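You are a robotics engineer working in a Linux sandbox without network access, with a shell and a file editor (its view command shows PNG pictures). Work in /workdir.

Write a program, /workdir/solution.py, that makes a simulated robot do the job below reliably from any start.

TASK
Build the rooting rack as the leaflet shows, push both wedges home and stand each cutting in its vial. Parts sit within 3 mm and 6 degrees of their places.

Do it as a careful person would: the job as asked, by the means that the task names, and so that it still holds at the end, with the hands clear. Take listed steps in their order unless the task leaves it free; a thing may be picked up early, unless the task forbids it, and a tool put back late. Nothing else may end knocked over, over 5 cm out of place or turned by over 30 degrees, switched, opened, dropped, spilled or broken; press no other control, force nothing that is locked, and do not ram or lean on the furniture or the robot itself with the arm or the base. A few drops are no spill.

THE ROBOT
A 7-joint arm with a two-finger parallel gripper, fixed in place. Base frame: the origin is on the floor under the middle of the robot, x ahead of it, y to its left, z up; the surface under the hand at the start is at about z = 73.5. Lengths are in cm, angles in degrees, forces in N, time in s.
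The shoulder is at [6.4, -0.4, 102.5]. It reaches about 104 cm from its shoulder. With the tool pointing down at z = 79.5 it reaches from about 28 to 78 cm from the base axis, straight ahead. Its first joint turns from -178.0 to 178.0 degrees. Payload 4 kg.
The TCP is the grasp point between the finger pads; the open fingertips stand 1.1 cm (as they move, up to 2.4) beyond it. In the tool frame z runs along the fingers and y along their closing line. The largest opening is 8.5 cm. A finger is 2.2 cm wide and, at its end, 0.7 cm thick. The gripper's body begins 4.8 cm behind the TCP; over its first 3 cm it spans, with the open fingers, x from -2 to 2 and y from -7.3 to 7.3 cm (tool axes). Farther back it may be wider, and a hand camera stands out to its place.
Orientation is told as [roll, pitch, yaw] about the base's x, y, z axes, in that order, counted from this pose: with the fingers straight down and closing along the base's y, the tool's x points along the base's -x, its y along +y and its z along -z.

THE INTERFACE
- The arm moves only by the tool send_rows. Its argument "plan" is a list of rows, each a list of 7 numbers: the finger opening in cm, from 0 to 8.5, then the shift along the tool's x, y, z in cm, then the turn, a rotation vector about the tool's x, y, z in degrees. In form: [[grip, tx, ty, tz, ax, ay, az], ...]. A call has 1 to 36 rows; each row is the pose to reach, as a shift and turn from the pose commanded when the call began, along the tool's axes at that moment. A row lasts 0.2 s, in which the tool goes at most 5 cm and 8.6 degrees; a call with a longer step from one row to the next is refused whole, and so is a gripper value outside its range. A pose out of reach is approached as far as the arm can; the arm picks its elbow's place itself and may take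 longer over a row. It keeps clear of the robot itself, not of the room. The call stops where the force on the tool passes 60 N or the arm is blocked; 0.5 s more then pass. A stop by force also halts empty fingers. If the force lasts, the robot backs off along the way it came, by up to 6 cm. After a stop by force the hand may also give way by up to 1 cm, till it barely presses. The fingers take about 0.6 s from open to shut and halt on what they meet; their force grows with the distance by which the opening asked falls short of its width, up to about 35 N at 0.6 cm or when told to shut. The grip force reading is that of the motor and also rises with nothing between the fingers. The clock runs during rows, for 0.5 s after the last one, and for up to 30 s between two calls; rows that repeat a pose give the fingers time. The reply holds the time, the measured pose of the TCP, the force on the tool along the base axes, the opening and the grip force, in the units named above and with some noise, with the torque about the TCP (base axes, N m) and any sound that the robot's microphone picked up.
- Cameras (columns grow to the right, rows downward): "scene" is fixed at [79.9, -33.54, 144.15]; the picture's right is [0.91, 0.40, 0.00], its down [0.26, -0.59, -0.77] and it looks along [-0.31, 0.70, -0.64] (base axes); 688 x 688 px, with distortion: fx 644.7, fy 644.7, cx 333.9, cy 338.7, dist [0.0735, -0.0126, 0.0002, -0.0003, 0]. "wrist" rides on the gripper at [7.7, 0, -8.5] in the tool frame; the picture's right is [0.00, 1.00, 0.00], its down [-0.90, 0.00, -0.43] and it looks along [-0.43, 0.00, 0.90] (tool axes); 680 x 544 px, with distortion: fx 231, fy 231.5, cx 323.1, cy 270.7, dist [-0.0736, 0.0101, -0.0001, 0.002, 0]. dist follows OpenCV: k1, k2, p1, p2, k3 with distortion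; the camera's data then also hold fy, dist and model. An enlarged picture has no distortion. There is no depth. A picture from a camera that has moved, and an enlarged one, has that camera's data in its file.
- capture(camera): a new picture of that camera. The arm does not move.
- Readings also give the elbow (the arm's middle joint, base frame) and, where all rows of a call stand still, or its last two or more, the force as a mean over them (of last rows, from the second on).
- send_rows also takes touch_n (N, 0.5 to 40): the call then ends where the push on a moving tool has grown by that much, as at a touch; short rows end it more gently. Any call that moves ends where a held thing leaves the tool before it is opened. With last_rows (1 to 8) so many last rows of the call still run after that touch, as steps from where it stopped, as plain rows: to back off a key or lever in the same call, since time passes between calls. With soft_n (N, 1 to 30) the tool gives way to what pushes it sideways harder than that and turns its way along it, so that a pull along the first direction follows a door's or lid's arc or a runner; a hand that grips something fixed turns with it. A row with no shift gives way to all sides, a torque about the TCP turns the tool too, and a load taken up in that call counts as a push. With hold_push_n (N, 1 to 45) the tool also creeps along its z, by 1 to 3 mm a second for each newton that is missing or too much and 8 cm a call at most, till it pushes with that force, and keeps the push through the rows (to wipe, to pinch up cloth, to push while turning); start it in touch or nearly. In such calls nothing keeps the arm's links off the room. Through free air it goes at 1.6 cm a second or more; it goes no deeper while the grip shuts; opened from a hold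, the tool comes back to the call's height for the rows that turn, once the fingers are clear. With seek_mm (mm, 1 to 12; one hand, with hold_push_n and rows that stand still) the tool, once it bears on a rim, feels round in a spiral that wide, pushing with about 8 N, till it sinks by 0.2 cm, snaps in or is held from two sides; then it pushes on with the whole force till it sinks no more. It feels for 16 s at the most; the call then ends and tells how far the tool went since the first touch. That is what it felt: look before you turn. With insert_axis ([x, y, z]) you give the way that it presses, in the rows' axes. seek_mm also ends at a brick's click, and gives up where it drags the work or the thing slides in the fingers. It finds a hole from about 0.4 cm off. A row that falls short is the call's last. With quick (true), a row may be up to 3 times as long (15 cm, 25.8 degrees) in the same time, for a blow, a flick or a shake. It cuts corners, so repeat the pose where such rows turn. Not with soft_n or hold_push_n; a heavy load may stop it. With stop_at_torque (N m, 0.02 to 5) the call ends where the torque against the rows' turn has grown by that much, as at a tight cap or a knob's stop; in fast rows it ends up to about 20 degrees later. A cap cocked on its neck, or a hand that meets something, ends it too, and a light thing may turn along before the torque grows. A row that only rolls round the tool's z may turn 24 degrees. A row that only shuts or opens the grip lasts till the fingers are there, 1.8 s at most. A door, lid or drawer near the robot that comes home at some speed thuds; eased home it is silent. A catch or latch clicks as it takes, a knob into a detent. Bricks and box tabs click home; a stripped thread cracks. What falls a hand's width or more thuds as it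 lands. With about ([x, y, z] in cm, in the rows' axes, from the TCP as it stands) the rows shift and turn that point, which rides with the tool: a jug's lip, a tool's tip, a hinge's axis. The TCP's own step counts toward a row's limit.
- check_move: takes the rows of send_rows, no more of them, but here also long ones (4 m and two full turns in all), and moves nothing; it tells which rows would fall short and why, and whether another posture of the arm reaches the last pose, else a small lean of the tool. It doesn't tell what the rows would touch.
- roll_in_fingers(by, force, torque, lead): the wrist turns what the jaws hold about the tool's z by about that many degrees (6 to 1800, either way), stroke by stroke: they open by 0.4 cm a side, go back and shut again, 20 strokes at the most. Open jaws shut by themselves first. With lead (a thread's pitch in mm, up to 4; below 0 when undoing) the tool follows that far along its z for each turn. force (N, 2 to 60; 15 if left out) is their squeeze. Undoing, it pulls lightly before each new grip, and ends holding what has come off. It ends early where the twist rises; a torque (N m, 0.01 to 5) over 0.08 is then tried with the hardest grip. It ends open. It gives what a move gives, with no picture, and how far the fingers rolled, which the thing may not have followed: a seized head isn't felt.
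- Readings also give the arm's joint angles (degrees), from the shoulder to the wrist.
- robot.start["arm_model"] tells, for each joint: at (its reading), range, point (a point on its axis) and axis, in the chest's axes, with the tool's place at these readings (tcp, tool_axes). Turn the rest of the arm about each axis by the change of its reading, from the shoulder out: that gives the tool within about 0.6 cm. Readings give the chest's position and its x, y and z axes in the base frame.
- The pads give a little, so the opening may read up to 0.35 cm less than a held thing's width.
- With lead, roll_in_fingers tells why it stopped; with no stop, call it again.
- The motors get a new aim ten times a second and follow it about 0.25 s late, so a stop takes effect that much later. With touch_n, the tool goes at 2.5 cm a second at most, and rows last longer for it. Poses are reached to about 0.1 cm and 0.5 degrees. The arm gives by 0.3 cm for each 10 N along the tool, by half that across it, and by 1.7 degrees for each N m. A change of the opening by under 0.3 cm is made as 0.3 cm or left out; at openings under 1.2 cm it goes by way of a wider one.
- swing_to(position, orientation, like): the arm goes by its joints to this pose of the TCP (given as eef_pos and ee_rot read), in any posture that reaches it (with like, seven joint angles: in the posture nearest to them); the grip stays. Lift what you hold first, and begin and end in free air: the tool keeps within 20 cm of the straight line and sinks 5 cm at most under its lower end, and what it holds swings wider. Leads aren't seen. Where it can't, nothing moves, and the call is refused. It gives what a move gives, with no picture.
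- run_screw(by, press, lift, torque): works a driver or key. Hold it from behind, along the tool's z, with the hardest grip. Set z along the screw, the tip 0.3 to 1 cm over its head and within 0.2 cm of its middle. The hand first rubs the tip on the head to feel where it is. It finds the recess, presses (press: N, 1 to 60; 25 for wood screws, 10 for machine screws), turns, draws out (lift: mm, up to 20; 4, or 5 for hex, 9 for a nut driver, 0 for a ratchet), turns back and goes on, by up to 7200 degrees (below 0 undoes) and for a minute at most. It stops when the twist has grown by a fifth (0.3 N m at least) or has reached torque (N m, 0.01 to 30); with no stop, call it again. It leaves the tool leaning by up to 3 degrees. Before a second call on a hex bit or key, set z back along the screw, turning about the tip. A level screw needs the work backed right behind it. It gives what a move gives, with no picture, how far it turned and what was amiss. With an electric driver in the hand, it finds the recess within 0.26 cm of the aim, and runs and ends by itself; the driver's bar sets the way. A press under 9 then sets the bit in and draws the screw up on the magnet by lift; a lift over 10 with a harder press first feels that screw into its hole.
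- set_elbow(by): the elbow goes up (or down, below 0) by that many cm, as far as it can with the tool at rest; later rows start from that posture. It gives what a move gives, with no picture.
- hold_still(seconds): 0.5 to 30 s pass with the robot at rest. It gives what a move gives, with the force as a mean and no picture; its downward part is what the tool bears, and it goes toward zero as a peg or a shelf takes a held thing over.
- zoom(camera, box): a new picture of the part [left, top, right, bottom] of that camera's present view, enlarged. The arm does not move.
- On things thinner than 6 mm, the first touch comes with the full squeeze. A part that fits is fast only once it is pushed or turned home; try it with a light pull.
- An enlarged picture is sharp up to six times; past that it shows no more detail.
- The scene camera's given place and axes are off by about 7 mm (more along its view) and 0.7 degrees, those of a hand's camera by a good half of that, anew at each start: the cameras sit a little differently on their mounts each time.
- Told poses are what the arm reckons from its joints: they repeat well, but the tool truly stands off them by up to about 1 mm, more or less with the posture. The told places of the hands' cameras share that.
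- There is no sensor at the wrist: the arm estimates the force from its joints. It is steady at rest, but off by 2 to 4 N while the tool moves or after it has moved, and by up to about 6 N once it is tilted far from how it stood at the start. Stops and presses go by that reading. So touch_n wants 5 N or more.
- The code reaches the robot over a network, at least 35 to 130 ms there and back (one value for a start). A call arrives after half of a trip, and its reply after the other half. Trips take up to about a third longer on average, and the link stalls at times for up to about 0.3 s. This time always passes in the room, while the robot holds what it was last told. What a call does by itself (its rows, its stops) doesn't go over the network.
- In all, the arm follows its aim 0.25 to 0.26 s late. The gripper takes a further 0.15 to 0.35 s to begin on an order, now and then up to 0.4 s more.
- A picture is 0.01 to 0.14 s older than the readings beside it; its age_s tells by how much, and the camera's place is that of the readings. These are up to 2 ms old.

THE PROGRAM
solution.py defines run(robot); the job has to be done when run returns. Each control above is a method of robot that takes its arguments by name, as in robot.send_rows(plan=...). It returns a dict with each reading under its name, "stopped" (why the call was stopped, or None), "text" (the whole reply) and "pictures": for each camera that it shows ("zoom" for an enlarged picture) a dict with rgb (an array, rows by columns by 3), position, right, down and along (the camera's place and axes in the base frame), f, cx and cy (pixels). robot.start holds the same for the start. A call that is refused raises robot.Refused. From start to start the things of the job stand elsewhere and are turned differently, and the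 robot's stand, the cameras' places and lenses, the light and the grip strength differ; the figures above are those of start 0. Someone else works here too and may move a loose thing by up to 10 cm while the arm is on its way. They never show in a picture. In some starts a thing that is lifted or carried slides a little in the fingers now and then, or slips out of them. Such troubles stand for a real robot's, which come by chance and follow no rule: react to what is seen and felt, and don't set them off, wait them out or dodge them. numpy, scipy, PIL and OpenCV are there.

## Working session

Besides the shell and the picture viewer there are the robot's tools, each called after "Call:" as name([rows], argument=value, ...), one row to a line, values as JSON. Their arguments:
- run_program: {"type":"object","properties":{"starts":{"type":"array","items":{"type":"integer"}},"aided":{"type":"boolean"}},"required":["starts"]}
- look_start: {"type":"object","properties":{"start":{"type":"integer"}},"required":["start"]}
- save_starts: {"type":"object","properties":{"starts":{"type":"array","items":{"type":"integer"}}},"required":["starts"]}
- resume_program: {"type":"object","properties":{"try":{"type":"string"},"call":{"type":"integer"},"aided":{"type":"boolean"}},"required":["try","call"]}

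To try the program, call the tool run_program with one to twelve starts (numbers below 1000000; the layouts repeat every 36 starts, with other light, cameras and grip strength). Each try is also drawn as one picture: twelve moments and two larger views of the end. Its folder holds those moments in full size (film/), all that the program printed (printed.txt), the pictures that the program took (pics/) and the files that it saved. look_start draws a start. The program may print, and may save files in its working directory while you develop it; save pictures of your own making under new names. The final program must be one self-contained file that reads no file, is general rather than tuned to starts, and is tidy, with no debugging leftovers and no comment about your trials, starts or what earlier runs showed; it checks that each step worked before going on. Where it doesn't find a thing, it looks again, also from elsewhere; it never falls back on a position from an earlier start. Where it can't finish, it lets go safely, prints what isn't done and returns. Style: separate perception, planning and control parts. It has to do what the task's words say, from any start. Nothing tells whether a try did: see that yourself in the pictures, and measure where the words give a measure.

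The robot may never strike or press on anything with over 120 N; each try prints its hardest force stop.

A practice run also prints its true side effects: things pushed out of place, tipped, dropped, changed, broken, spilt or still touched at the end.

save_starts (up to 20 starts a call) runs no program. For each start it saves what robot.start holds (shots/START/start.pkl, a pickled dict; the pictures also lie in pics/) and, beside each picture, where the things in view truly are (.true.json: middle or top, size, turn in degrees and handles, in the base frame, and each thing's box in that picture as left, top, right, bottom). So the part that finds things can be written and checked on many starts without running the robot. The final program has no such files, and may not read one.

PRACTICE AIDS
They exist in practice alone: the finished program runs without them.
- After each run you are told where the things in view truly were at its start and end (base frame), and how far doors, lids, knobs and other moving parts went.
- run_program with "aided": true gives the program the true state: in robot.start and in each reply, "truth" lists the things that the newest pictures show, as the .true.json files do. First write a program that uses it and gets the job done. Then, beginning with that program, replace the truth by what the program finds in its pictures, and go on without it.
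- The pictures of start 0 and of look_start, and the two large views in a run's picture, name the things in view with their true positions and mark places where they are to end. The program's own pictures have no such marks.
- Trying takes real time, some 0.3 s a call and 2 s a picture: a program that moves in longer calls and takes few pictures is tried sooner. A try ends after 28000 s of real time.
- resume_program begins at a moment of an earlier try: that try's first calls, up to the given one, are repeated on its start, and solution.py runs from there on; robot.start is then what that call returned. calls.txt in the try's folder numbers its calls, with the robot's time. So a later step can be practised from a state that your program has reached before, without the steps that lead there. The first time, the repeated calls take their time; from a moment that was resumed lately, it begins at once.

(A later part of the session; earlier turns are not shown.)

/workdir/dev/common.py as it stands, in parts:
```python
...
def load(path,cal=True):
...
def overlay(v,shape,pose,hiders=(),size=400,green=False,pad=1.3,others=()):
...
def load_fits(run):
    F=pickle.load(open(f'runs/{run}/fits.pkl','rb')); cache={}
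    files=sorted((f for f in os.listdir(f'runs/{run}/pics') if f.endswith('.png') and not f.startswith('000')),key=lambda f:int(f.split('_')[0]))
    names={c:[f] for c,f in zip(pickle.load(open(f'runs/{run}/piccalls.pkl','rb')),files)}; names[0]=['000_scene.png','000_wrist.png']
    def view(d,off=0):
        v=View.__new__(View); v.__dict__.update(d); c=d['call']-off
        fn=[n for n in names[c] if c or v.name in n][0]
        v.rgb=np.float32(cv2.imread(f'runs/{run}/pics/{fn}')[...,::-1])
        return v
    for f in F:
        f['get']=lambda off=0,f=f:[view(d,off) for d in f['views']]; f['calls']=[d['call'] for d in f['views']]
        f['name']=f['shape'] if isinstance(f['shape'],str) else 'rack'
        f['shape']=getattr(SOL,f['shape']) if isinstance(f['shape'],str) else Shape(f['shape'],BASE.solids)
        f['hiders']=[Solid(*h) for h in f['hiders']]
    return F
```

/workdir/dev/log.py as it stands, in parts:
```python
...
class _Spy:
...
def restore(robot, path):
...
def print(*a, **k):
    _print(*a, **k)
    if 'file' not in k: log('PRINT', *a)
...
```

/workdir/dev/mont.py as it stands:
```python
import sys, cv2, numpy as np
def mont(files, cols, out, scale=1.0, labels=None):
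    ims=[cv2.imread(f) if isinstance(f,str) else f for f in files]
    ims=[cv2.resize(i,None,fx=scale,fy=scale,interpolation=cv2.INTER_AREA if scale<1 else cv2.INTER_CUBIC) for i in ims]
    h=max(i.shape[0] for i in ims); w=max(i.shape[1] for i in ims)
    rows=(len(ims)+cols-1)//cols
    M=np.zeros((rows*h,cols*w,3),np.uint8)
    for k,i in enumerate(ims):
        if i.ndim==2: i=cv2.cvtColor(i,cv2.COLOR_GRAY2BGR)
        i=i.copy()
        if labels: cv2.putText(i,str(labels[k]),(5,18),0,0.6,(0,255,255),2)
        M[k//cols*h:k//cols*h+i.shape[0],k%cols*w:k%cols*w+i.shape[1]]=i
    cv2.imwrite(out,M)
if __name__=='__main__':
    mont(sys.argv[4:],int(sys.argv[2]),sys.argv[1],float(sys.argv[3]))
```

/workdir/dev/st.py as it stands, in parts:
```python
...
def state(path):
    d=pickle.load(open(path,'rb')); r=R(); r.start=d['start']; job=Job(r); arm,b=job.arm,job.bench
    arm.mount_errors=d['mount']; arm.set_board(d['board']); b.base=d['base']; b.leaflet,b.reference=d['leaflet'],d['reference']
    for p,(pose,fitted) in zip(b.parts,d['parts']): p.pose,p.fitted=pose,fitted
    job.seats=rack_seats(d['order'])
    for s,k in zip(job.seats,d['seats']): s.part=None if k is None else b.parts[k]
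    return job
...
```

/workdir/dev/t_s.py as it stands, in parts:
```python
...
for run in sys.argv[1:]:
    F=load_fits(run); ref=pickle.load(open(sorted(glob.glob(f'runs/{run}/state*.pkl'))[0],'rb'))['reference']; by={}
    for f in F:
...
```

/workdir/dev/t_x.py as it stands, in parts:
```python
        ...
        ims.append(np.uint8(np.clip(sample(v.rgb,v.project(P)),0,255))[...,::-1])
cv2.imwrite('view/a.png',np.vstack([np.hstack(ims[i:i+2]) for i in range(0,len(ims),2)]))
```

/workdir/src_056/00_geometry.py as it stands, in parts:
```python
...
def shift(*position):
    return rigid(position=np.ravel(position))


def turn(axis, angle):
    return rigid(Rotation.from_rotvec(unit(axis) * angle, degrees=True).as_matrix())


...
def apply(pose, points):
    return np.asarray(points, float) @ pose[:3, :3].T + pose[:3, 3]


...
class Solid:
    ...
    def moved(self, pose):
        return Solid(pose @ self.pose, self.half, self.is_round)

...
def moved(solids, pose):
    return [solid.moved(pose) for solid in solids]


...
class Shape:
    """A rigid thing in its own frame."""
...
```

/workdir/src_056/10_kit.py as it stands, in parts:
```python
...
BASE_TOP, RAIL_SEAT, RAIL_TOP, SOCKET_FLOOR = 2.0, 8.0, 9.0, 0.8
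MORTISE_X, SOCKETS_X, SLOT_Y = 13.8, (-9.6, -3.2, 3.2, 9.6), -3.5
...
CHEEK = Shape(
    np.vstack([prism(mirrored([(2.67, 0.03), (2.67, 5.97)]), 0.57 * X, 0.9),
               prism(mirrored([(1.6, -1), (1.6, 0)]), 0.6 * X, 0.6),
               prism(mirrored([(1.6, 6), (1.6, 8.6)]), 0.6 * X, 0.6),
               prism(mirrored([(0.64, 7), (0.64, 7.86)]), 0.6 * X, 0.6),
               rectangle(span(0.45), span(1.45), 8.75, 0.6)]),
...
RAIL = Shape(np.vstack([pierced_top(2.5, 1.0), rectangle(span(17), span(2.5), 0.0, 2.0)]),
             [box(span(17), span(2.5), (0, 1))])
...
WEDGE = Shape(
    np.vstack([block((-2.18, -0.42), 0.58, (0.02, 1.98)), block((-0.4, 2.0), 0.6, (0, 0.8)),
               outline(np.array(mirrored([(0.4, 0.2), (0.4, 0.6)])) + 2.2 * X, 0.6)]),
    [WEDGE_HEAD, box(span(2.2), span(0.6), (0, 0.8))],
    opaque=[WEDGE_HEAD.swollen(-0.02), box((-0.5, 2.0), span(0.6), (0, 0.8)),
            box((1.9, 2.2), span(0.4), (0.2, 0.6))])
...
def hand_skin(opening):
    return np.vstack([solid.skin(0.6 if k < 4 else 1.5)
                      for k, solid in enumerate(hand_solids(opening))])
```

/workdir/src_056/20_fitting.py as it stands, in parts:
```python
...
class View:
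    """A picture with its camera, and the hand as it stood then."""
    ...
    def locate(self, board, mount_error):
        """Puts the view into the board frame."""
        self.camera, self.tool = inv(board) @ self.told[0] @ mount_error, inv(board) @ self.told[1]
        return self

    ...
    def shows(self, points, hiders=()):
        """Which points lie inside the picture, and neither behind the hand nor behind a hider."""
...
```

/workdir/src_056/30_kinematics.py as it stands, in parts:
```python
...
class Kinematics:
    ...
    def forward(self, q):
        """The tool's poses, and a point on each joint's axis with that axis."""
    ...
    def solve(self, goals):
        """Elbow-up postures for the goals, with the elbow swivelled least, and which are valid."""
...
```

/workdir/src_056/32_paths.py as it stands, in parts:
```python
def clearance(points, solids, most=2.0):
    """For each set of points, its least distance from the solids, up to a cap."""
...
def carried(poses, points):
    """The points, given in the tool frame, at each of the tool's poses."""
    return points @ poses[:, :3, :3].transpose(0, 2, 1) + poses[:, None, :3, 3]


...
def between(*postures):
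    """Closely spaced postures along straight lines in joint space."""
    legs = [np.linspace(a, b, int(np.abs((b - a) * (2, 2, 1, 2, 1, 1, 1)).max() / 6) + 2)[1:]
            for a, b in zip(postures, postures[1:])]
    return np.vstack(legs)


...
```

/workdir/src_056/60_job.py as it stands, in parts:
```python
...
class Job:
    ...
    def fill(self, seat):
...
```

```bash
cd /workdir; dev/lg 057_start1377 455 482 all | grep -v "share\|at_rack"; dev/lg 057_start1377 520 643 | grep -v " held\| fit\| share" | awk '/send_|swing/' | cut -c1-130 | grep -v "g 3.5\|g 2.99" | head -90
```

```text
#455 swing n0 t708 [-13.86 -2.13 25.32] F [ 1.8 2.9 -2.5] g 2.69 20.3 
#455 REFUSED swing_to it found no way there; nothing moved
#456 swing n0 t712 [ 1.57 12.2 23.15] F [-0.1 1.9 -2.3] g 2.69 20.8 
#457 swing n0 t716 [ 8.22 -0.38 25.42] F [-0.8 -1. -1.7] g 2.69 20.4 
#458 send_ n1 t717 [ 8.28 -0.34 23.46] F [-0.3 -2.3 -0.1] g 2.69 20.9 
#462 held VIAL [459, 460, 462] [ 0.02 -0.04 -0.05 0.07 0.15 -0.08] s0.51 at [ 9.63 0. 12.48]
#463 send_ n2 {'touch_n': 8.0} t722 [ 8.3 -0.33 21.02] F [-0.6 -1.2 -1. ] g 2.69 20.2 
#467 fit follow_rack rack [464, 465, 467] [ 0.07 0.03 0. 0. 0. -0.34] s0.43 at [0.07 0.09 0. ]
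#467 fit follow_rack rack [464, 465, 467] [ 0.07 0.03 0. 0. 0. -0.36] s0.42 at [0.07 0.09 0. ]
#467 held VIAL [464, 465, 467] [ 0.08 0.01 0.07 0. 0.04 -0.01] s0.54 at [9.63 0. 9.93]
#468 send_ n2 t727 [ 8.27 -0.35 20.38] F [-0.3 -1.7 -0.9] g 2.69 20.6 
#469 send_ n29 {'touch_n': 6} t734 [ 8.26 -0.32 12.41] F [-0.1 -0.1 -0.8] g 2.69 20.5 
#470 send_ n6 {'touch_n': 6} t735 [ 8.27 -0.29 11.87] F [-0.5 -0.7 2.2] g 2.69 20.8 
#474 fit follow_rack rack [471, 472, 474] [-0.04 0.04 0. 0. 0. -0.05] s0.43 at [-0.04 0.05 0. ]
#474 fit follow_rack rack [471, 472, 474] [-0.03 0.04 0. 0. 0. -0.06] s0.44 at [-0.03 0.05 0. ]
#474 held VIAL [471, 472, 474] [-0.02 -0.03 0. 0. 0.04 -0. ] s0.41 at [9.63 0.02 0.8 ]
#475 send_ n2 t740 [ 8.26 -0.29 11.75] F [-1. -1. 0.4] g 4.03 0.0 
#476 send_ n3 t741 [ 5.99 -0.95 13.72] F [ 0.5 -0.7 -1. ] g 4.03 0.1 
#480 fit follow_rack rack [477, 478, 480] [0.18 0.05 0. 0. 0. 0.03] s0.42 at [0.18 0.04 0. ]
#480 fit follow_rack rack [477, 478, 480] [0.17 0.05 0. 0. 0. 0.02] s0.42 at [0.17 0.04 0. ]
#480 fit check_seated VIAL [477, 478, 480] [ 0.02 -0.01 -0. -0. 0.1 0. ] s0.55 at [9.6 0.02 0.8 ]
#480 fit check_seated VIAL [477, 478, 480] [ 0.03 -0.01 -0.01 -0.05 0.07 0. ] s0.55 at [9.6 0.03 0.79]
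#480 SEATED vial 4 [0.03 0.1 ]
#481 send_ n1 t742 [ 6.07 -0.99 14.93] F [-0.4 -2.3 -0.9] g 4.03 0.0 
#481 STEP vial 4 real 1393
#481 STEP purple cutting real 1393
#481 PLAN purple cutting ('purple cutting', ([38.12, -3.92, 1.53]), '>', ([36.18, 0.74, 1.55]), False, (2.9), 16, 14, (0.3))
#482 send_ n2 t759 [ 6.04 -0.98 14.92] F [-0.8 -2.3 -1.2] g 4.03 0.1 
#520 swing n0 t822 [ 7.06 -10.73 24.88] F [1.8 4. 0.2] g 2.73 1.2 
#521 swing n0 t826 [-7.83 0.01 19.83] F [3.5 3.8 0.3] g 2.73 0.8 
#526 send_ n1 {'touch_n': 8.0} t828 [-7.95 -0.05 19.96] F [3. 3.6 0.4] g 2.73 1.3 
#531 send_ n2 t831 [-7.95 0.07 19.15] F [2.5 3.8 1.5] g 2.73 0.9 
#532 send_ n27 {'touch_n': 6} t837 [-7.93 0.1 14.05] F [3.2 4.3 2.6] g 2.73 1.3 
#537 send_ n2 t840 [-7.93 0.1 14.04] F [3.3 3.7 0.9] g 4.07 0.1 
#538 send_ n3 t841 [-5.39 0.02 15.53] F [ 3.2 3.3 -1.4] g 4.07 0.1 
#543 send_ n1 t842 [-5.4 0.03 15.53] F [ 3.1 3.3 -1.4] g 4.07 0.0 
#544 send_ n2 t844 [-5.4 0.03 15.53] F [ 3.2 3.3 -1.4] g 4.07 0.2 
#545 send_ n3 t845 [-5.37 0.03 22.54] F [2.5 4.2 0.1] g 4.07 0.0 
#546 swing n0 t855 [ 13.95 -11.99 14.93] F [ 1.9 4.2 -1.4] g 4.07 0.1 
#549 send_ n5 {'touch_n': 8.0} t859 [ 14.03 -11.99 5.45] F [1.7 2.9 1.1] g 4.07 0.0 
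#552 send_ n2 {'touch_n': 8.0} t861 [ 14.01 -11.92 2.97] F [ 2. 3.2 -0.3] g 4.07 0.1 
#553 send_ n2 t863 [ 14.02 -11.92 2.98] F [1.8 2. 0.1] g 3.49 0.1 
#554 send_ n2 t864 [ 14.02 -11.92 2.98] F [1.7 2. 0.1] g 3.0 0.0 
#555 send_ n2 t866 [ 14.03 -11.92 3. ] F [1.8 2. 0.9] g 2.73 1.0 
#556 send_ n3 t867 [ 14.05 -11.93 4.54] F [1.6 4.1 1.5] g 2.73 0.7 
#557 send_ n4 t868 [ 13.98 -11.92 15.72] F [2.3 1.9 1.1] g 2.73 1.4 
#558 send_ n10 t871 [ 10.6 -15.89 24.22] F [ 1.7 3.1 -1.4] g 2.73 1.1 
#559 swing n0 t878 [-1.96 -1.23 19.83] F [ 4. 4.2 -1.2] g 2.75 1.3 
#564 send_ n1 {'touch_n': 8.0} t882 [-2.03 -1.2 19.99] F [ 2.6 2.8 -0.1] g 2.73 0.8 
#569 send_ n2 t885 [-2.02 -1.19 19.34] F [ 3.1 3.3 -0.9] g 2.75 1.5 
#570 send_ n27 {'touch_n': 6} t891 [-2. -1.17 14.2 ] F [2. 3.4 0.7] g 2.73 0.7 
#575 send_ n2 t894 [-1.98 -1.15 14.18] F [ 2.7 3.2 -0.8] g 4.12 0.1 
#576 send_ n4 t895 [-0.1 -3.01 15.6 ] F [ 2.5 2.4 -2.3] g 4.12 0.1 
#581 send_ n1 t897 [-0.15 -3. 15.59] F [ 2.4 2.3 -2.4] g 4.12 0.2 
#582 send_ n2 t912 [-0.15 -3. 15.59] F [ 2.4 2.2 -2.4] g 3.63 0.1 
#583 swing n0 t915 [41.86 0.08 31.74] F [-0. -2. -1.3] g 3.63 0.0 
#584 swing n0 t920 [28.24 -7.34 15.03] F [-0.2 0.7 -1.1] g 3.63 0.0 
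#587 send_ n5 {'touch_n': 8.0} t924 [28.21 -7.24 6.77] F [-0.6 0.6 1.1] g 3.63 0.0 
#590 send_ n2 {'touch_n': 8.0} t926 [28.18 -7.25 4.32] F [0.1 1. 0.8] g 3.63 0.0 
#591 send_ n2 t927 [28.23 -7.26 4.33] F [-0.7 1.2 0.3] g 3.04 0.0 
#592 send_ n2 t928 [28.22 -7.26 4.33] F [-0.7 1.1 0.3] g 2.52 0.0 
#593 send_ n2 t930 [28.22 -7.26 4.33] F [-0.7 1.1 0.5] g 2.31 2.7 
#594 send_ n4 t931 [28.2 -7.28 5.88] F [-0.6 2. -1.3] g 2.29 1.6 
#595 send_ n4 t932 [28.2 -7.25 16.96] F [0.6 1.1 0.3] g 2.29 1.5 
#596 swing n0 t935 [35.79 1.01 16.73] F [ 0. 0.3 -0.4] g 2.29 1.5 
#601 send_ n6 {'touch_n': 8.0} t941 [35.76 0.98 6.21] F [-0.4 1.6 1.3] g 2.29 0.8 
#602 send_ n10 {'touch_n': 6} t944 [35.79 0.99 4.27] F [ 0.5 -0. 2. ] g 2.29 1.2 
#603 send_ n2 t945 [35.78 0.99 4.27] F [ 0.4 -0. 1.9] g 3.67 0.1 
#604 send_ n4 t946 [35.48 1.14 7.24] F [ 0.1 0.5 -0.2] g 3.67 0.1 
#605 send_ n3 t948 [35.53 1.18 15.07] F [ 0.1 0.7 -1.7] g 3.67 0.1 
#606 send_ n2 t950 [35.53 1.19 15.03] F [ 0.3 0.7 -1.6] g 4.07 0.0 
#607 swing n0 t956 [34.1 1.94 18.94] F [-0.6 -0.3 -0.6] g 4.07 0.0 
#608 send_ n2 t957 [34.04 1.96 14.96] F [-0.5 -0.2 1.1] g 4.07 0.0 
#611 send_ n5 {'touch_n': 8.0} t962 [34.11 2.2 5.47] F [-2.1 -0.3 1.7] g 4.07 0.0 
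#614 send_ n2 {'touch_n': 8.0} t964 [34.21 2.09 2.95] F [-1.5 -0.3 3.2] g 4.07 0.0 
#615 send_ n2 t965 [34.19 2.08 2.93] F [-1.6 -0.3 3.2] g 3.49 0.0 
#616 send_ n2 t966 [34.19 2.09 2.93] F [-1.5 -0.3 3.3] g 2.96 0.0 
#617 send_ n2 t967 [34.19 2.09 2.94] F [-1.4 -0.2 3.6] g 2.73 2.0 
#618 send_ n3 t968 [34.16 2.08 4.48] F [-0.7 -0.9 -0.3] g 2.73 1.4 
#619 send_ n4 t970 [34.1 2.14 15.48] F [-1.6 0.1 0.6] g 2.73 0.8 
#620 swing n0 t972 [ 26.95 -17.77 22.87] F [2.3 1.8 1.1] g 2.73 0.8 
#621 swing n0 t976 [ 4.9 -0.37 21.85] F [ 3.5 2.4 -1.2] g 2.73 0.7 
#622 send_ n1 t977 [ 4.84 -0.44 19.85] F [3.6 3.5 1.1] g 2.73 0.6 
#627 send_ n1 {'touch_n': 8.0} t979 [ 4.83 -0.45 19.88] F [3.6 3.5 1. ] g 2.73 0.5 
#632 send_ n2 t982 [ 4.86 -0.41 19.22] F [3. 4.4 0.6] g 2.73 1.0 
#633 send_ n27 {'touch_n': 6} t988 [ 4.88 -0.39 14.08] F [2. 3. 3.1] g 2.73 0.8 
#638 send_ n2 t992 [ 4.89 -0.4 14.04] F [2.1 2.9 2. ] g 4.12 0.1 
#639 send_ n3 t993 [ 7.34 -1.11 15.53] F [ 3. 4.4 -0.7] g 4.12 0.1 
```

```bash
cd /workdir; cat > dev/t_wd2.py <<'EOF'
from common import *
import json
run=sys.argv[1]; side=int(sys.argv[2]); a0,a1=map(int,sys.argv[3:5])
pc=pickle.load(open(f'runs/{run}/piccalls.pkl','rb'))
files=sorted((f for f in os.listdir(f'runs/{run}/pics') if f.endswith('.png') and not f.startswith('000')),key=lambda f:int(f.split('_')[0]))
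d=pickle.load(open(sorted(glob.glob(f'runs/{run}/state*.pkl'))[0],'rb'))
W=shift(side*14.0,0,RAIL_TOP)@turn(Z,90+90*side); C=shift(side*MORTISE_X,0,BASE_TOP); Rl=shift(0,0,RAIL_SEAT)
frame_=Shape(np.vstack([apply(C,CHEEK.edges),apply(Rl,RAIL.edges)]),[*moved(CHEEK.opaque,C),*moved(RAIL.opaque,Rl)])
ims=[]
for c,fn in zip(pc,files):
    if a0<=c<=a1 and 'zoom' not in fn:
        j=json.load(open(f'runs/{run}/pics/'+fn.replace('.png','.json')))
        im=cv2.imread(f'runs/{run}/pics/'+fn)
        name='scene' if 'scene' in fn else 'wrist'
        v=View(dict(j,rgb=im[...,::-1]),name,dict(ee_rot=[0,0,0],eef_pos=[0,0,0],grip_width=8)).locate(d['board'],d['mount'][name])
        if name=='scene' and v.shows(W[None,:3,3])[0]:
            o=overlay(v,WEDGE,W,size=240,pad=1.5); cv2.putText(o,str(c),(4,16),0,0.5,(255,255,255)); ims.append(o)
print(len(ims)); ims=ims[:20]
while len(ims)%5: ims.append(ims[0]*0)
cv2.imwrite('view/a.png',np.vstack([np.hstack(ims[i:i+5]) for i in range(0,len(ims),5)]))
EOF
OMP_NUM_THREADS=1 dev/py dev/t_wd2.py 057_start1377 1 455 690
```

```text
22
```

View /workdir/view/a.png

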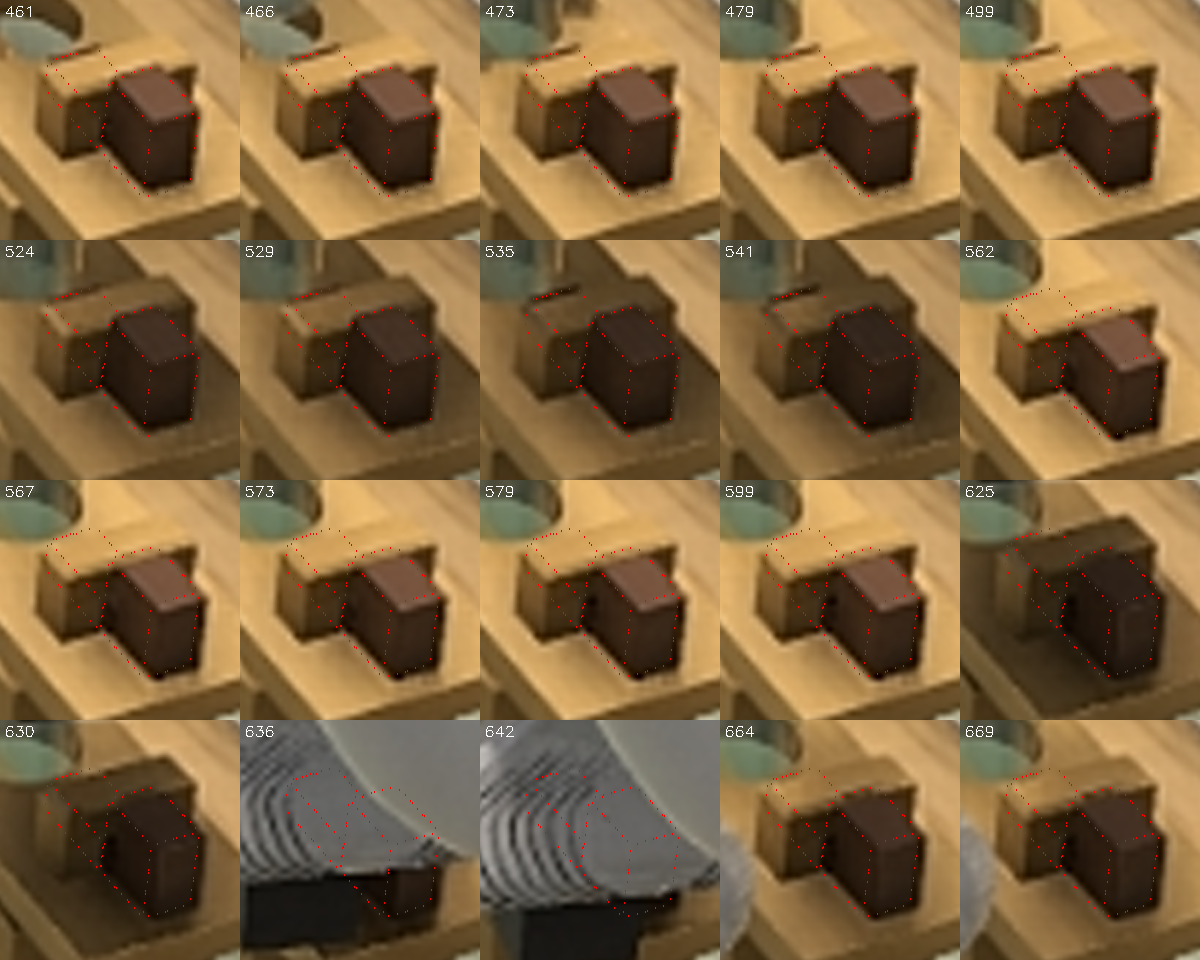

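```bash
cd /workdir; sed -n '540,564p' runs/057_start1377/calls.txt | cut -c1-260; ls runs/057_start1377/film; ls runs/057_start1377/pics | awk -F_ '$1>=535 && $1<=565' | sort -n | grep json | tr '\n' ' '; cat runs/057_start1377/pics/$(ls runs/057_start1377/pics | awk -F_ '$1>=545 && $1<=565' | sort -n | grep json | head -1) | cut -c1-600
```

```text
540 841.1 s zoom
541 841.2 s capture
542 841.3 s zoom
543 842.5 s send_rows
544 844.0 s send_rows
545 845.4 s send_rows
546 854.6 s swing_to
547 854.8 s capture
548 854.9 s zoom
549 859.4 s send_rows
550 859.5 s capture
551 859.7 s zoom
552 861.4 s send_rows
553 862.9 s send_rows
554 864.3 s send_rows
555 865.8 s send_rows
556 867.0 s send_rows
557 868.4 s send_rows
558 871.4 s send_rows
559 878.2 s swing_to
560 878.4 s capture
561 878.5 s zoom
562 878.6 s capture
563 878.8 s zoom
564 881.5 s send_rows
00_0s.png
01_104s.png
02_239s.png
03_420s.png
04_514s.png
05_606s.png
06_741s.png
07_826s.png
08_879s.png
09_935s.png
10_1028s.png
11_1051s.png
538_wrist.json 539_zoom.json 541_wrist.json 542_zoom.json 552_wrist.json 553_zoom.json 554_scene.json 555_zoom.json 557_wrist.json 558_zoom.json 559_scene.json 560_zoom.json 563_wrist.json 564_zoom.json 565_scene.json {"position": [58.17, 2.91, 104.99], "right": [1.0, 0.0036, -0.0042], "down": [0.0006, -0.8252, -0.5648], "along": [-0.0055, 0.5648, -0.8252], "f": 231.0, "cx": 323.1, "cy": 270.7, "fy": 231.5, "dist": [-0.0736, 0.0101, -0.0001, 0.002, 0], "model": "radial", "age_s": 0.13}
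```

```bash
cd /workdir; cat src/30_kinematics.py; cat dev/st.py; cat > dev/t_x.py <<'EOF'
from common import *
from st import state
run='057_start1377'
F=load_fits(run); T={}
for f in F:
    for v in f['views']: T[v['call']]=v['tool']
job=state(f'runs/{run}/state543.pkl'); K=job.arm.kinematics
print(sorted(c for c in T if 535<c<566))
a=shift(0,0,7)@T[539]; b=T[547]
q=K.solve(np.array([a,b]))[0]; print(q)
W=moved(WEDGE.solids,shift(14,0,9)@turn(Z,180))
qs=between(*q); tools,joints,_=K.forward(qs)
for t,c,j in zip(tools,clearance(carried(tools,hand_skin(4.1)),W,30.),joints): print(t[:3,3],t[:3,2],round(c,1),j[5])
for c in (547,550): print(c,T[c][:3,3],T[c][:3,2],T[c][:3,0],clearance(carried(T[c][None],hand_skin(4.1)),W,30.))
t=shift(0,0,-2.5)@T[550]; print(clearance(carried(t[None],hand_skin(4.1)),W,30.))
EOF
OMP_NUM_THREADS=1 dev/py dev/t_x.py
```

```text
# ==================================================================================================
# Planning: the arm's postures and paths
# ==================================================================================================

class Kinematics:
    """The arm's joints in the board frame. Every method works on many postures at once."""

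    MARGIN = np.array([10, 8, 10, 6, 12, 6, 12])

    def __init__(self, model, chest):
        self.at, limits = np.array(model["at"]), np.array(model["range"])
        self.low, self.high = limits[:, 0] + self.MARGIN, limits[:, 1] - self.MARGIN
        self.low[3] = 14  # short of a straight elbow, where the arm loses its way
        self.points, self.axes = apply(chest, model["point"]), unit(model["axis"]) @ chest[:3, :3].T
        tool_axes = Rotation.from_matrix(np.transpose(model["tool_axes"])).as_matrix()
        self.tool = chest @ rigid(tool_axes, model["tcp"])
        self.shoulder, self.ahead = self.points[1], bearing(chest[:3, 0])

    def forward(self, q):
        """The tool's poses, and a point on each joint's axis with that axis."""
        poses, points, axes = np.tile(np.eye(4), (len(q), 1, 1)), [], []
        for point, axis, angle in zip(self.points, self.axes, np.radians(q - self.at).T):
            points.append(poses[:, :3, :3] @ point + poses[:, :3, 3])
            axes.append(poses[:, :3, :3] @ axis)
            joint = np.tile(np.eye(4), (len(q), 1, 1))
            joint[:, :3, :3] = Rotation.from_rotvec(angle[:, None] * axis).as_matrix()
            joint[:, :3, 3] = point - joint[:, :3, :3] @ point
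            poses = poses @ joint
        return poses @ self.tool, np.stack(points, 1), np.stack(axes, 1)

    @staticmethod
    def joint_step(rates, error):
        damped = rates.transpose(0, 2, 1) @ rates + np.eye(6)
        return np.degrees(rates @ np.linalg.solve(damped, error[..., None]))[..., 0]

    def follow(self, goals, q, steps=12, limited=True, tolerance=0.1):
        """The postures near q, with the same elbow swivel, that come nearest to the goals."""
        q, lever = np.array(q, float), 20.0
        for _ in range(steps):
            poses, points, axes = self.forward(q)
            spin = Rotation.from_matrix(goals[:, :3, :3] @ poses[:, :3, :3].transpose(0, 2, 1))
            error = np.hstack([goals[:, :3, 3] - poses[:, :3, 3], lever * spin.as_rotvec()])
            rates = np.dstack([np.cross(axes, poses[:, None, :3, 3] - points), lever * axes])
            rates[:, 2] = 0
            step = self.joint_step(rates, error)
            stuck = ((q <= self.low) & (step < 0)) | ((q >= self.high) & (step > 0))
            if limited and stuck.any():
                step = self.joint_step(rates * ~stuck[..., None], error)
            q += step * np.minimum(1, 35 / (np.abs(step).max(1, keepdims=True) + 1e-9))
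            q = np.clip(q, self.low, self.high) if limited else wrapped(q)
        return q, norm(error, axis=1) < tolerance

    def solve(self, goals):
        """Elbow-up postures for the goals, with the elbow swivelled least, and which are valid."""
        wrists = goals[:, :3, 3] - 31 * goals[:, :3, 2] - self.shoulder
        seeds = np.tile([0.0, 30, 0, 85, 0, 60, 0], (len(goals), 1))
        seeds[:, 0] = wrapped(bearing(wrists.T) - self.ahead)
        seeds[:, 6] = wrapped(bearing(goals[:, :3, 0].T) - bearing(wrists.T))
        plain, reached = self.follow(goals, seeds, 22, limited=False)
        best, costs = plain.copy(), np.full(len(goals), np.inf)
        for swivel, flip in itertools.product((0, -40, 40), (False, True)):
            todo = np.flatnonzero(reached & (costs > 0.5))
            if not len(todo):
                break
            q = plain[todo] + (0, 0, swivel, 0, 0, 0, 0)
            if flip:
                q = wrapped(q * (1, 1, 1, 1, 1, -1, 1) + (0, 0, 0, 0, 180, 0, 180))
            q, valid = self.follow(goals[todo], q, 12 if swivel else 3, limited=False)
            cost = np.where(valid & self.allowed(q), self.strain(q), np.inf)
            better = cost < costs[todo]
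            best[todo[better]], costs[todo[better]] = q[better], cost[better]
        return best, np.isfinite(costs)

    def allowed(self, q):
        in_front = (np.abs(q[:, 0]) < 118) & (q[:, 1] > -35)  # the robot's own body is behind
        return ((q >= self.low) & (q <= self.high)).all(1) & in_front

    def strain(self, q):
        """Grows as joints near their limits, the wrist straightens, or the elbow swivels."""
        room = np.c_[np.minimum(q - self.low, self.high - q), np.abs(q[:, 5]) + 5]
        return (np.maximum(0, 1 - room / 25) ** 2).sum(1) + np.abs(q[:, 2]) / 100


from common import *
def state(path):
    d=pickle.load(open(path,'rb')); r=R(); r.start=d['start']; job=Job(r); arm,b=job.arm,job.bench
    arm.mount_errors=d['mount']; arm.set_board(d['board']); b.base=d['base']; b.leaflet,b.reference=d['leaflet'],d['reference']
    for p,(pose,fitted) in zip(b.parts,d['parts']): p.pose,p.fitted=pose,fitted
    job.seats=rack_seats(d['order'])
    for s,k in zip(job.seats,d['seats']): s.part=None if k is None else b.parts[k]
    return job
def tilt(T): return round(angle_between(T[:3,2],-Z))
[536, 539, 540, 542, 547, 548, 550, 551, 560, 561, 563, 565]
[[-23.71  47.88   0.    77.47 -52.13  89.47 131.89]
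 [-39.96  41.49   0.    87.23 -27.12  77.9  -37.63]]
[-4.7  -0.26 22.2 ] [-0.85  0.   -0.52] 13.4 [21.76 -0.35 38.26]
[-4.01 -0.55 21.87] [-0.85  0.   -0.53] 12.8 [22.2  -0.71 38.32]
[-3.33 -0.84 21.55] [-0.84  0.01 -0.54] 12.4 [22.64 -1.08 38.39]
[-2.64 -1.15 21.23] [-0.83  0.01 -0.56] 12.2 [23.07 -1.45 38.46]
[-1.95 -1.47 20.92] [-0.82  0.01 -0.57] 12.1 [23.5  -1.82 38.52]
[-1.27 -1.8  20.61] [-0.81  0.01 -0.58] 11.4 [23.92 -2.2  38.59]
[-0.58 -2.14 20.3 ] [-0.81  0.01 -0.59] 10.4 [24.34 -2.58 38.65]
[ 0.11 -2.49 20.  ] [-0.8   0.01 -0.6 ] 9.5 [24.75 -2.97 38.72]
[ 0.79 -2.85 19.71] [-0.79  0.02 -0.62] 8.8 [25.16 -3.36 38.78]
[ 1.47 -3.22 19.42] [-0.78  0.02 -0.63] 8.2 [25.56 -3.75 38.85]
[ 2.16 -3.6  19.13] [-0.77  0.02 -0.64] 8.0 [25.95 -4.15 38.91]
[ 2.84 -3.99 18.85] [-0.76  0.02 -0.65] 7.9 [26.34 -4.55 38.98]
[ 3.51 -4.39 18.58] [-0.75  0.02 -0.66] 7.5 [26.73 -4.96 39.04]
[ 4.19 -4.8  18.31] [-0.74  0.02 -0.67] 7.1 [27.11 -5.37 39.1 ]
[ 4.86 -5.22 18.04] [-0.73  0.02 -0.68] 7.0 [27.48 -5.78 39.16]
[ 5.54 -5.64 17.79] [-0.72  0.02 -0.69] 7.1 [27.85 -6.19 39.23]
[ 6.2  -6.08 17.53] [-0.71  0.02 -0.7 ] 7.4 [28.21 -6.61 39.29]
[ 6.87 -6.52 17.28] [-0.7   0.02 -0.71] 7.8 [28.57 -7.03 39.35]
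[ 7.53 -6.98 17.04] [-0.69  0.01 -0.72] 8.0 [28.92 -7.46 39.41]
[ 8.19 -7.44 16.81] [-0.68  0.01 -0.73] 7.7 [29.26 -7.88 39.47]
[ 8.85 -7.91 16.57] [-0.67  0.01 -0.74] 7.6 [29.6  -8.31 39.53]
[ 9.5  -8.4  16.35] [-0.66  0.01 -0.75] 8.0 [29.94 -8.75 39.59]
[10.15 -8.88 16.13] [-0.65  0.01 -0.76] 8.3 [30.27 -9.18 39.65]
[10.8  -9.38 15.92] [-0.64  0.01 -0.77] 8.0 [30.59 -9.62 39.71]
[11.44 -9.89 15.71] [-0.63  0.01 -0.78] 7.9 [ 30.9  -10.06  39.77]
[ 12.07 -10.4   15.51] [-0.62  0.   -0.79] 7.7 [ 31.21 -10.51  39.83]
[ 12.71 -10.92  15.31] [-0.61  0.   -0.79] 7.6 [ 31.52 -10.95  39.88]
[ 13.33 -11.45  15.12] [-0.6 -0.  -0.8] 7.6 [ 31.82 -11.4   39.94]
[ 13.95 -11.99  14.93] [-0.59 -0.01 -0.81] 7.9 [ 32.11 -11.85  40.  ]
547 [ 13.95 -11.99  14.93] [-0.59 -0.01 -0.81] [ 0.81  0.   -0.59] [7.88]
550 [ 14.03 -11.99   5.45] [-0.61 -0.   -0.79] [ 0.79  0.01 -0.61] [4.73]
[4.44]
```

```bash
cd /workdir; cat dev/rs.py | head -30; cat dev/build.sh; cat > exp/w1.py <<'EOF'

class _Stop(BaseException): pass
def run(robot):
    spy=_Spy(robot); n=[0]
    def wedges(tag):
        r=robot.capture(camera='scene')
        print(tag, r['t'], [(t['name'][:13], np.round(t['centre'],2).tolist()) for t in r['truth'] if 'wedge' in t['name'] or 'base' in t['name']])
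    class W:
        start=robot.start; Refused=robot.Refused
        def __getattr__(self,name):
            f=getattr(spy,name)
            def call(**k):
                r=f(**k)
                if name in('send_rows','swing_to'):
                    wedges(f"{_S['n']} {name}"); n[0]+=1
                    if n[0]>12: raise _Stop()
                return r
            return call
    wedges('start')
    w=W()
    job=restore(w,'/workdir/runs/057_start1377/state543.pkl')
    try: job.fill(job.seats[-3])
    except _Stop: pass
EOF
dev/build.sh dev/log.py exp/w1.py
```

```text
import re,sys
for r in sys.argv[1:]:
    seen={}
    for l in open(f'runs/{r}/log.txt'):
        if 'follow_rack' in l:
            seen.setdefault(l.split()[0][1:],[]).append(float(re.search(r' s([\d.]+|nan) at',l).group(1)))
    print(r,' '.join(f"{k}:{max(v):.2f}"[:-3]+f"{max(v):.2f}"[2:] if 0 else f"{k}:{int(100*max(v))}" for k,v in seen.items()))
#!/bin/bash
cd /workdir
cat src/*.py "$@" > solution.py
python3 -c "import ast;ast.parse(open('solution.py').read())"
```

Call:
resume_program(try="057_start1377", call=543, aided=true)

```text
start 1377: the program crashed; ended at 844 s after 1 calls; force stops 0; side effects: none; picture: runs/058_start1377/film.png
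truly, at the start (base frame, cm): side cheek middle [59.7, 21.0, 79.6], turned -90.0 degrees; locking wedge middle [47.2, 5.1, 75.4], turned 37.0 degrees; side cheek middle [59.7, -24.0, 79.6], turned -90.0 degrees; locking wedge middle [39.9, -36.4, 75.4], turned -162.0 degrees; top rail middle [40.7, -1.5, 76.1], turned -90.0 degrees; rooting vial middle [42.3, 37.9, 79.9], turned 75.0 degrees; tradescantia cutting middle [54.9, -38.2, 75.8], turned 158.0 degrees; rooting vial middle [74.4, 26.2, 74.9], turned -88.0 degrees; pothos cutting middle [48.2, -3.7, 75.8], turned 3.0 degrees; rooting vial middle [47.8, 24.4, 79.9], turned 89.0 degrees; coleus cutting middle [51.7, -29.2, 75.8], turned 123.0 degrees; rooting vial middle [66.5, 10.3, 79.9], turned 4.0 degrees; philodendron cutting middle [45.5, -41.4, 75.8], turned -96.0 degrees; slate sign middle [60.7, 32.0, 76.8], turned -90.0 degrees; work board middle [50.9, -1.5, 76.6], turned -90.0 degrees; rooting rack base middle [58.1, -1.5, 75.4], turned -90.0 degrees
truly, at the end (base frame, cm): side cheek middle [58.2, 12.3, 80.2], turned -90.0 degrees; locking wedge middle [58.2, 12.5, 84.4], turned -90.0 degrees; side cheek middle [58.2, -15.3, 80.2], turned -90.0 degrees; locking wedge middle [58.2, -15.5, 84.4], turned 90.0 degrees; top rail middle [58.2, -1.5, 82.9], turned -90.0 degrees; rooting vial middle [58.2, -4.7, 80.7], turned 75.0 degrees; tradescantia cutting middle [58.2, 8.1, 87.8], turned -171.0 degrees; rooting vial middle [58.2, -11.0, 80.7], turned 150.0 degrees; pothos cutting middle [46.1, -14.5, 75.8], turned 1.0 degrees; rooting vial middle [58.2, 1.7, 80.7], turned 89.0 degrees; coleus cutting middle [51.7, -29.2, 75.8], turned 123.0 degrees; rooting vial middle [58.2, 8.1, 80.7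], turned 19.0 degrees; philodendron cutting middle [45.5, -41.4, 75.8], turned -96.0 degrees; slate sign middle [54.7, -1.5, 77.2], turned -90.0 degrees; rooting rack base middle [58.2, -1.5, 75.4], turned -90.0 degrees; work board middle [50.9, -1.5, 76.6], turned -90.0 degrees
Traceback (most recent call last):
  File "solution.py", line 2402, in run
    wedges('start')
    ~~~~~~^^^^^^^^^
  File "solution.py", line 2390, in wedges
    print(tag, r['t'], [(t['name'][:13], np.round(t['centre'],2).tolist()) for t in r['truth'] if 'wedge' in t['name'] or 'base' in t['name']])
               ~^^^^^
KeyError: 't'
```

```bash
cd /workdir; cp runs/057_start1377/state543.pkl ./s543.pkl; sed -i "s/print(tag, r\['t'\], /print(tag, /; s#/workdir/runs/057_start1377/state543.pkl#s543.pkl#" exp/w1.py; python3 - <<'EOF'
import base64,zlib
d=base64.b64encode(zlib.compress(open('/workdir/s543.pkl','rb').read())).decode()
s=open('/workdir/exp/w1.py').read()
s=s.replace("    w=W()\n","    w=W()\n    import base64,zlib; open('s543.pkl','wb').write(zlib.decompress(base64.b64decode(%r)))\n"%d)
open('/workdir/exp/w1b.py','w').write(s)
EOF
rm s543.pkl; dev/build.sh dev/log.py exp/w1b.py
```

```text
(no output)
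```

Call:
resume_program(try="057_start1377", call=543, aided=true)

```text
start 1377: the program ran to its end; ended at 885 s after 35 calls; force stops 0; side effects: rack cutting1 is still touched; picture: runs/059_start1377/film.png
truly, at the start (base frame, cm): side cheek middle [59.7, 21.0, 79.6], turned -90.0 degrees; locking wedge middle [47.2, 5.1, 75.4], turned 37.0 degrees; side cheek middle [59.7, -24.0, 79.6], turned -90.0 degrees; locking wedge middle [39.9, -36.4, 75.4], turned -162.0 degrees; top rail middle [40.7, -1.5, 76.1], turned -90.0 degrees; rooting vial middle [42.3, 37.9, 79.9], turned 75.0 degrees; tradescantia cutting middle [54.9, -38.2, 75.8], turned 158.0 degrees; rooting vial middle [74.4, 26.2, 74.9], turned -88.0 degrees; pothos cutting middle [48.2, -3.7, 75.8], turned 3.0 degrees; rooting vial middle [47.8, 24.4, 79.9], turned 89.0 degrees; coleus cutting middle [51.7, -29.2, 75.8], turned 123.0 degrees; rooting vial middle [66.5, 10.3, 79.9], turned 4.0 degrees; philodendron cutting middle [45.5, -41.4, 75.8], turned -96.0 degrees; slate sign middle [60.7, 32.0, 76.8], turned -90.0 degrees; work board middle [50.9, -1.5, 76.6], turned -90.0 degrees; rooting rack base middle [58.1, -1.5, 75.4], turned -90.0 degrees
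truly, at the end (base frame, cm): side cheek middle [58.2, 12.3, 80.2], turned -90.0 degrees; locking wedge middle [58.2, 12.5, 84.4], turned -90.0 degrees; side cheek middle [58.2, -15.3, 80.2], turned -90.0 degrees; locking wedge middle [58.2, -15.5, 84.4], turned 90.0 degrees; top rail middle [58.2, -1.5, 82.9], turned -90.0 degrees; rooting vial middle [58.2, -4.7, 80.7], turned 75.0 degrees; tradescantia cutting middle [58.2, 8.1, 87.8], turned -171.0 degrees; rooting vial middle [58.2, -11.0, 80.7], turned 150.0 degrees; pothos cutting middle [58.1, 1.7, 93.6], turned 136.0 degrees; rooting vial middle [58.2, 1.7, 80.7], turned 89.0 degrees; coleus cutting middle [51.7, -29.2, 75.8], turned 123.0 degrees; rooting vial middle [58.2, 8.1, 80.7], turned 19.0 degrees; philodendron cutting middle [45.5, -41.4, 75.8], turned -96.0 degrees; slate sign middle [54.7, -1.5, 77.2], turned -90.0 degrees; rooting rack base middle [58.2, -1.5, 75.4], turned -90.0 degrees; work board middle [50.9, -1.5, 76.6], turned -90.0 degrees
start [('locking wedge', [58.2, 12.5, 84.4]), ('locking wedge', [58.2, -15.5, 84.4]), ('rooting rack ', [58.2, -1.5, 75.4])]
544 send_rows [('locking wedge', [58.2, 12.5, 84.4]), ('locking wedge', [58.2, -15.5, 84.4]), ('rooting rack ', [58.2, -1.5, 75.4])]
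545 send_rows [('locking wedge', [58.2, 12.5, 84.4]), ('locking wedge', [58.2, -15.5, 84.4]), ('rooting rack ', [58.2, -1.5, 75.4])]
546 swing_to [('locking wedge', [58.2, 12.5, 84.4]), ('locking wedge', [58.2, -15.5, 84.4]), ('rooting rack ', [58.2, -1.5, 75.4])]
549 send_rows [('locking wedge', [58.2, -15.5, 84.4]), ('rooting rack ', [58.2, -1.5, 75.4])]
552 send_rows [('locking wedge', [58.2, -15.5, 84.4]), ('rooting rack ', [58.2, -1.5, 75.4])]
553 send_rows [('locking wedge', [58.2, -15.5, 84.4]), ('rooting rack ', [58.2, -1.5, 75.4])]
554 send_rows [('locking wedge', [58.2, -15.5, 84.4]), ('rooting rack ', [58.2, -1.5, 75.4])]
555 send_rows [('locking wedge', [58.2, -15.5, 84.4]), ('rooting rack ', [58.2, -1.5, 75.4])]
556 send_rows [('locking wedge', [58.2, -15.5, 84.4]), ('rooting rack ', [58.2, -1.5, 75.4])]
557 send_rows [('locking wedge', [58.2, 12.5, 84.4]), ('locking wedge', [58.2, -15.5, 84.4]), ('rooting rack ', [58.2, -1.5, 75.4])]
558 send_rows [('locking wedge', [58.2, 12.5, 84.4]), ('locking wedge', [58.2, -15.5, 84.4]), ('rooting rack ', [58.2, -1.5, 75.4])]
559 swing_to [('locking wedge', [58.2, -15.5, 84.4]), ('rooting rack ', [58.2, -1.5, 75.4])]
564 send_rows [('locking wedge', [58.2, 12.5, 84.4]), ('locking wedge', [58.2, -15.5, 84.4]), ('rooting rack ', [58.2, -1.5, 75.4])]
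```

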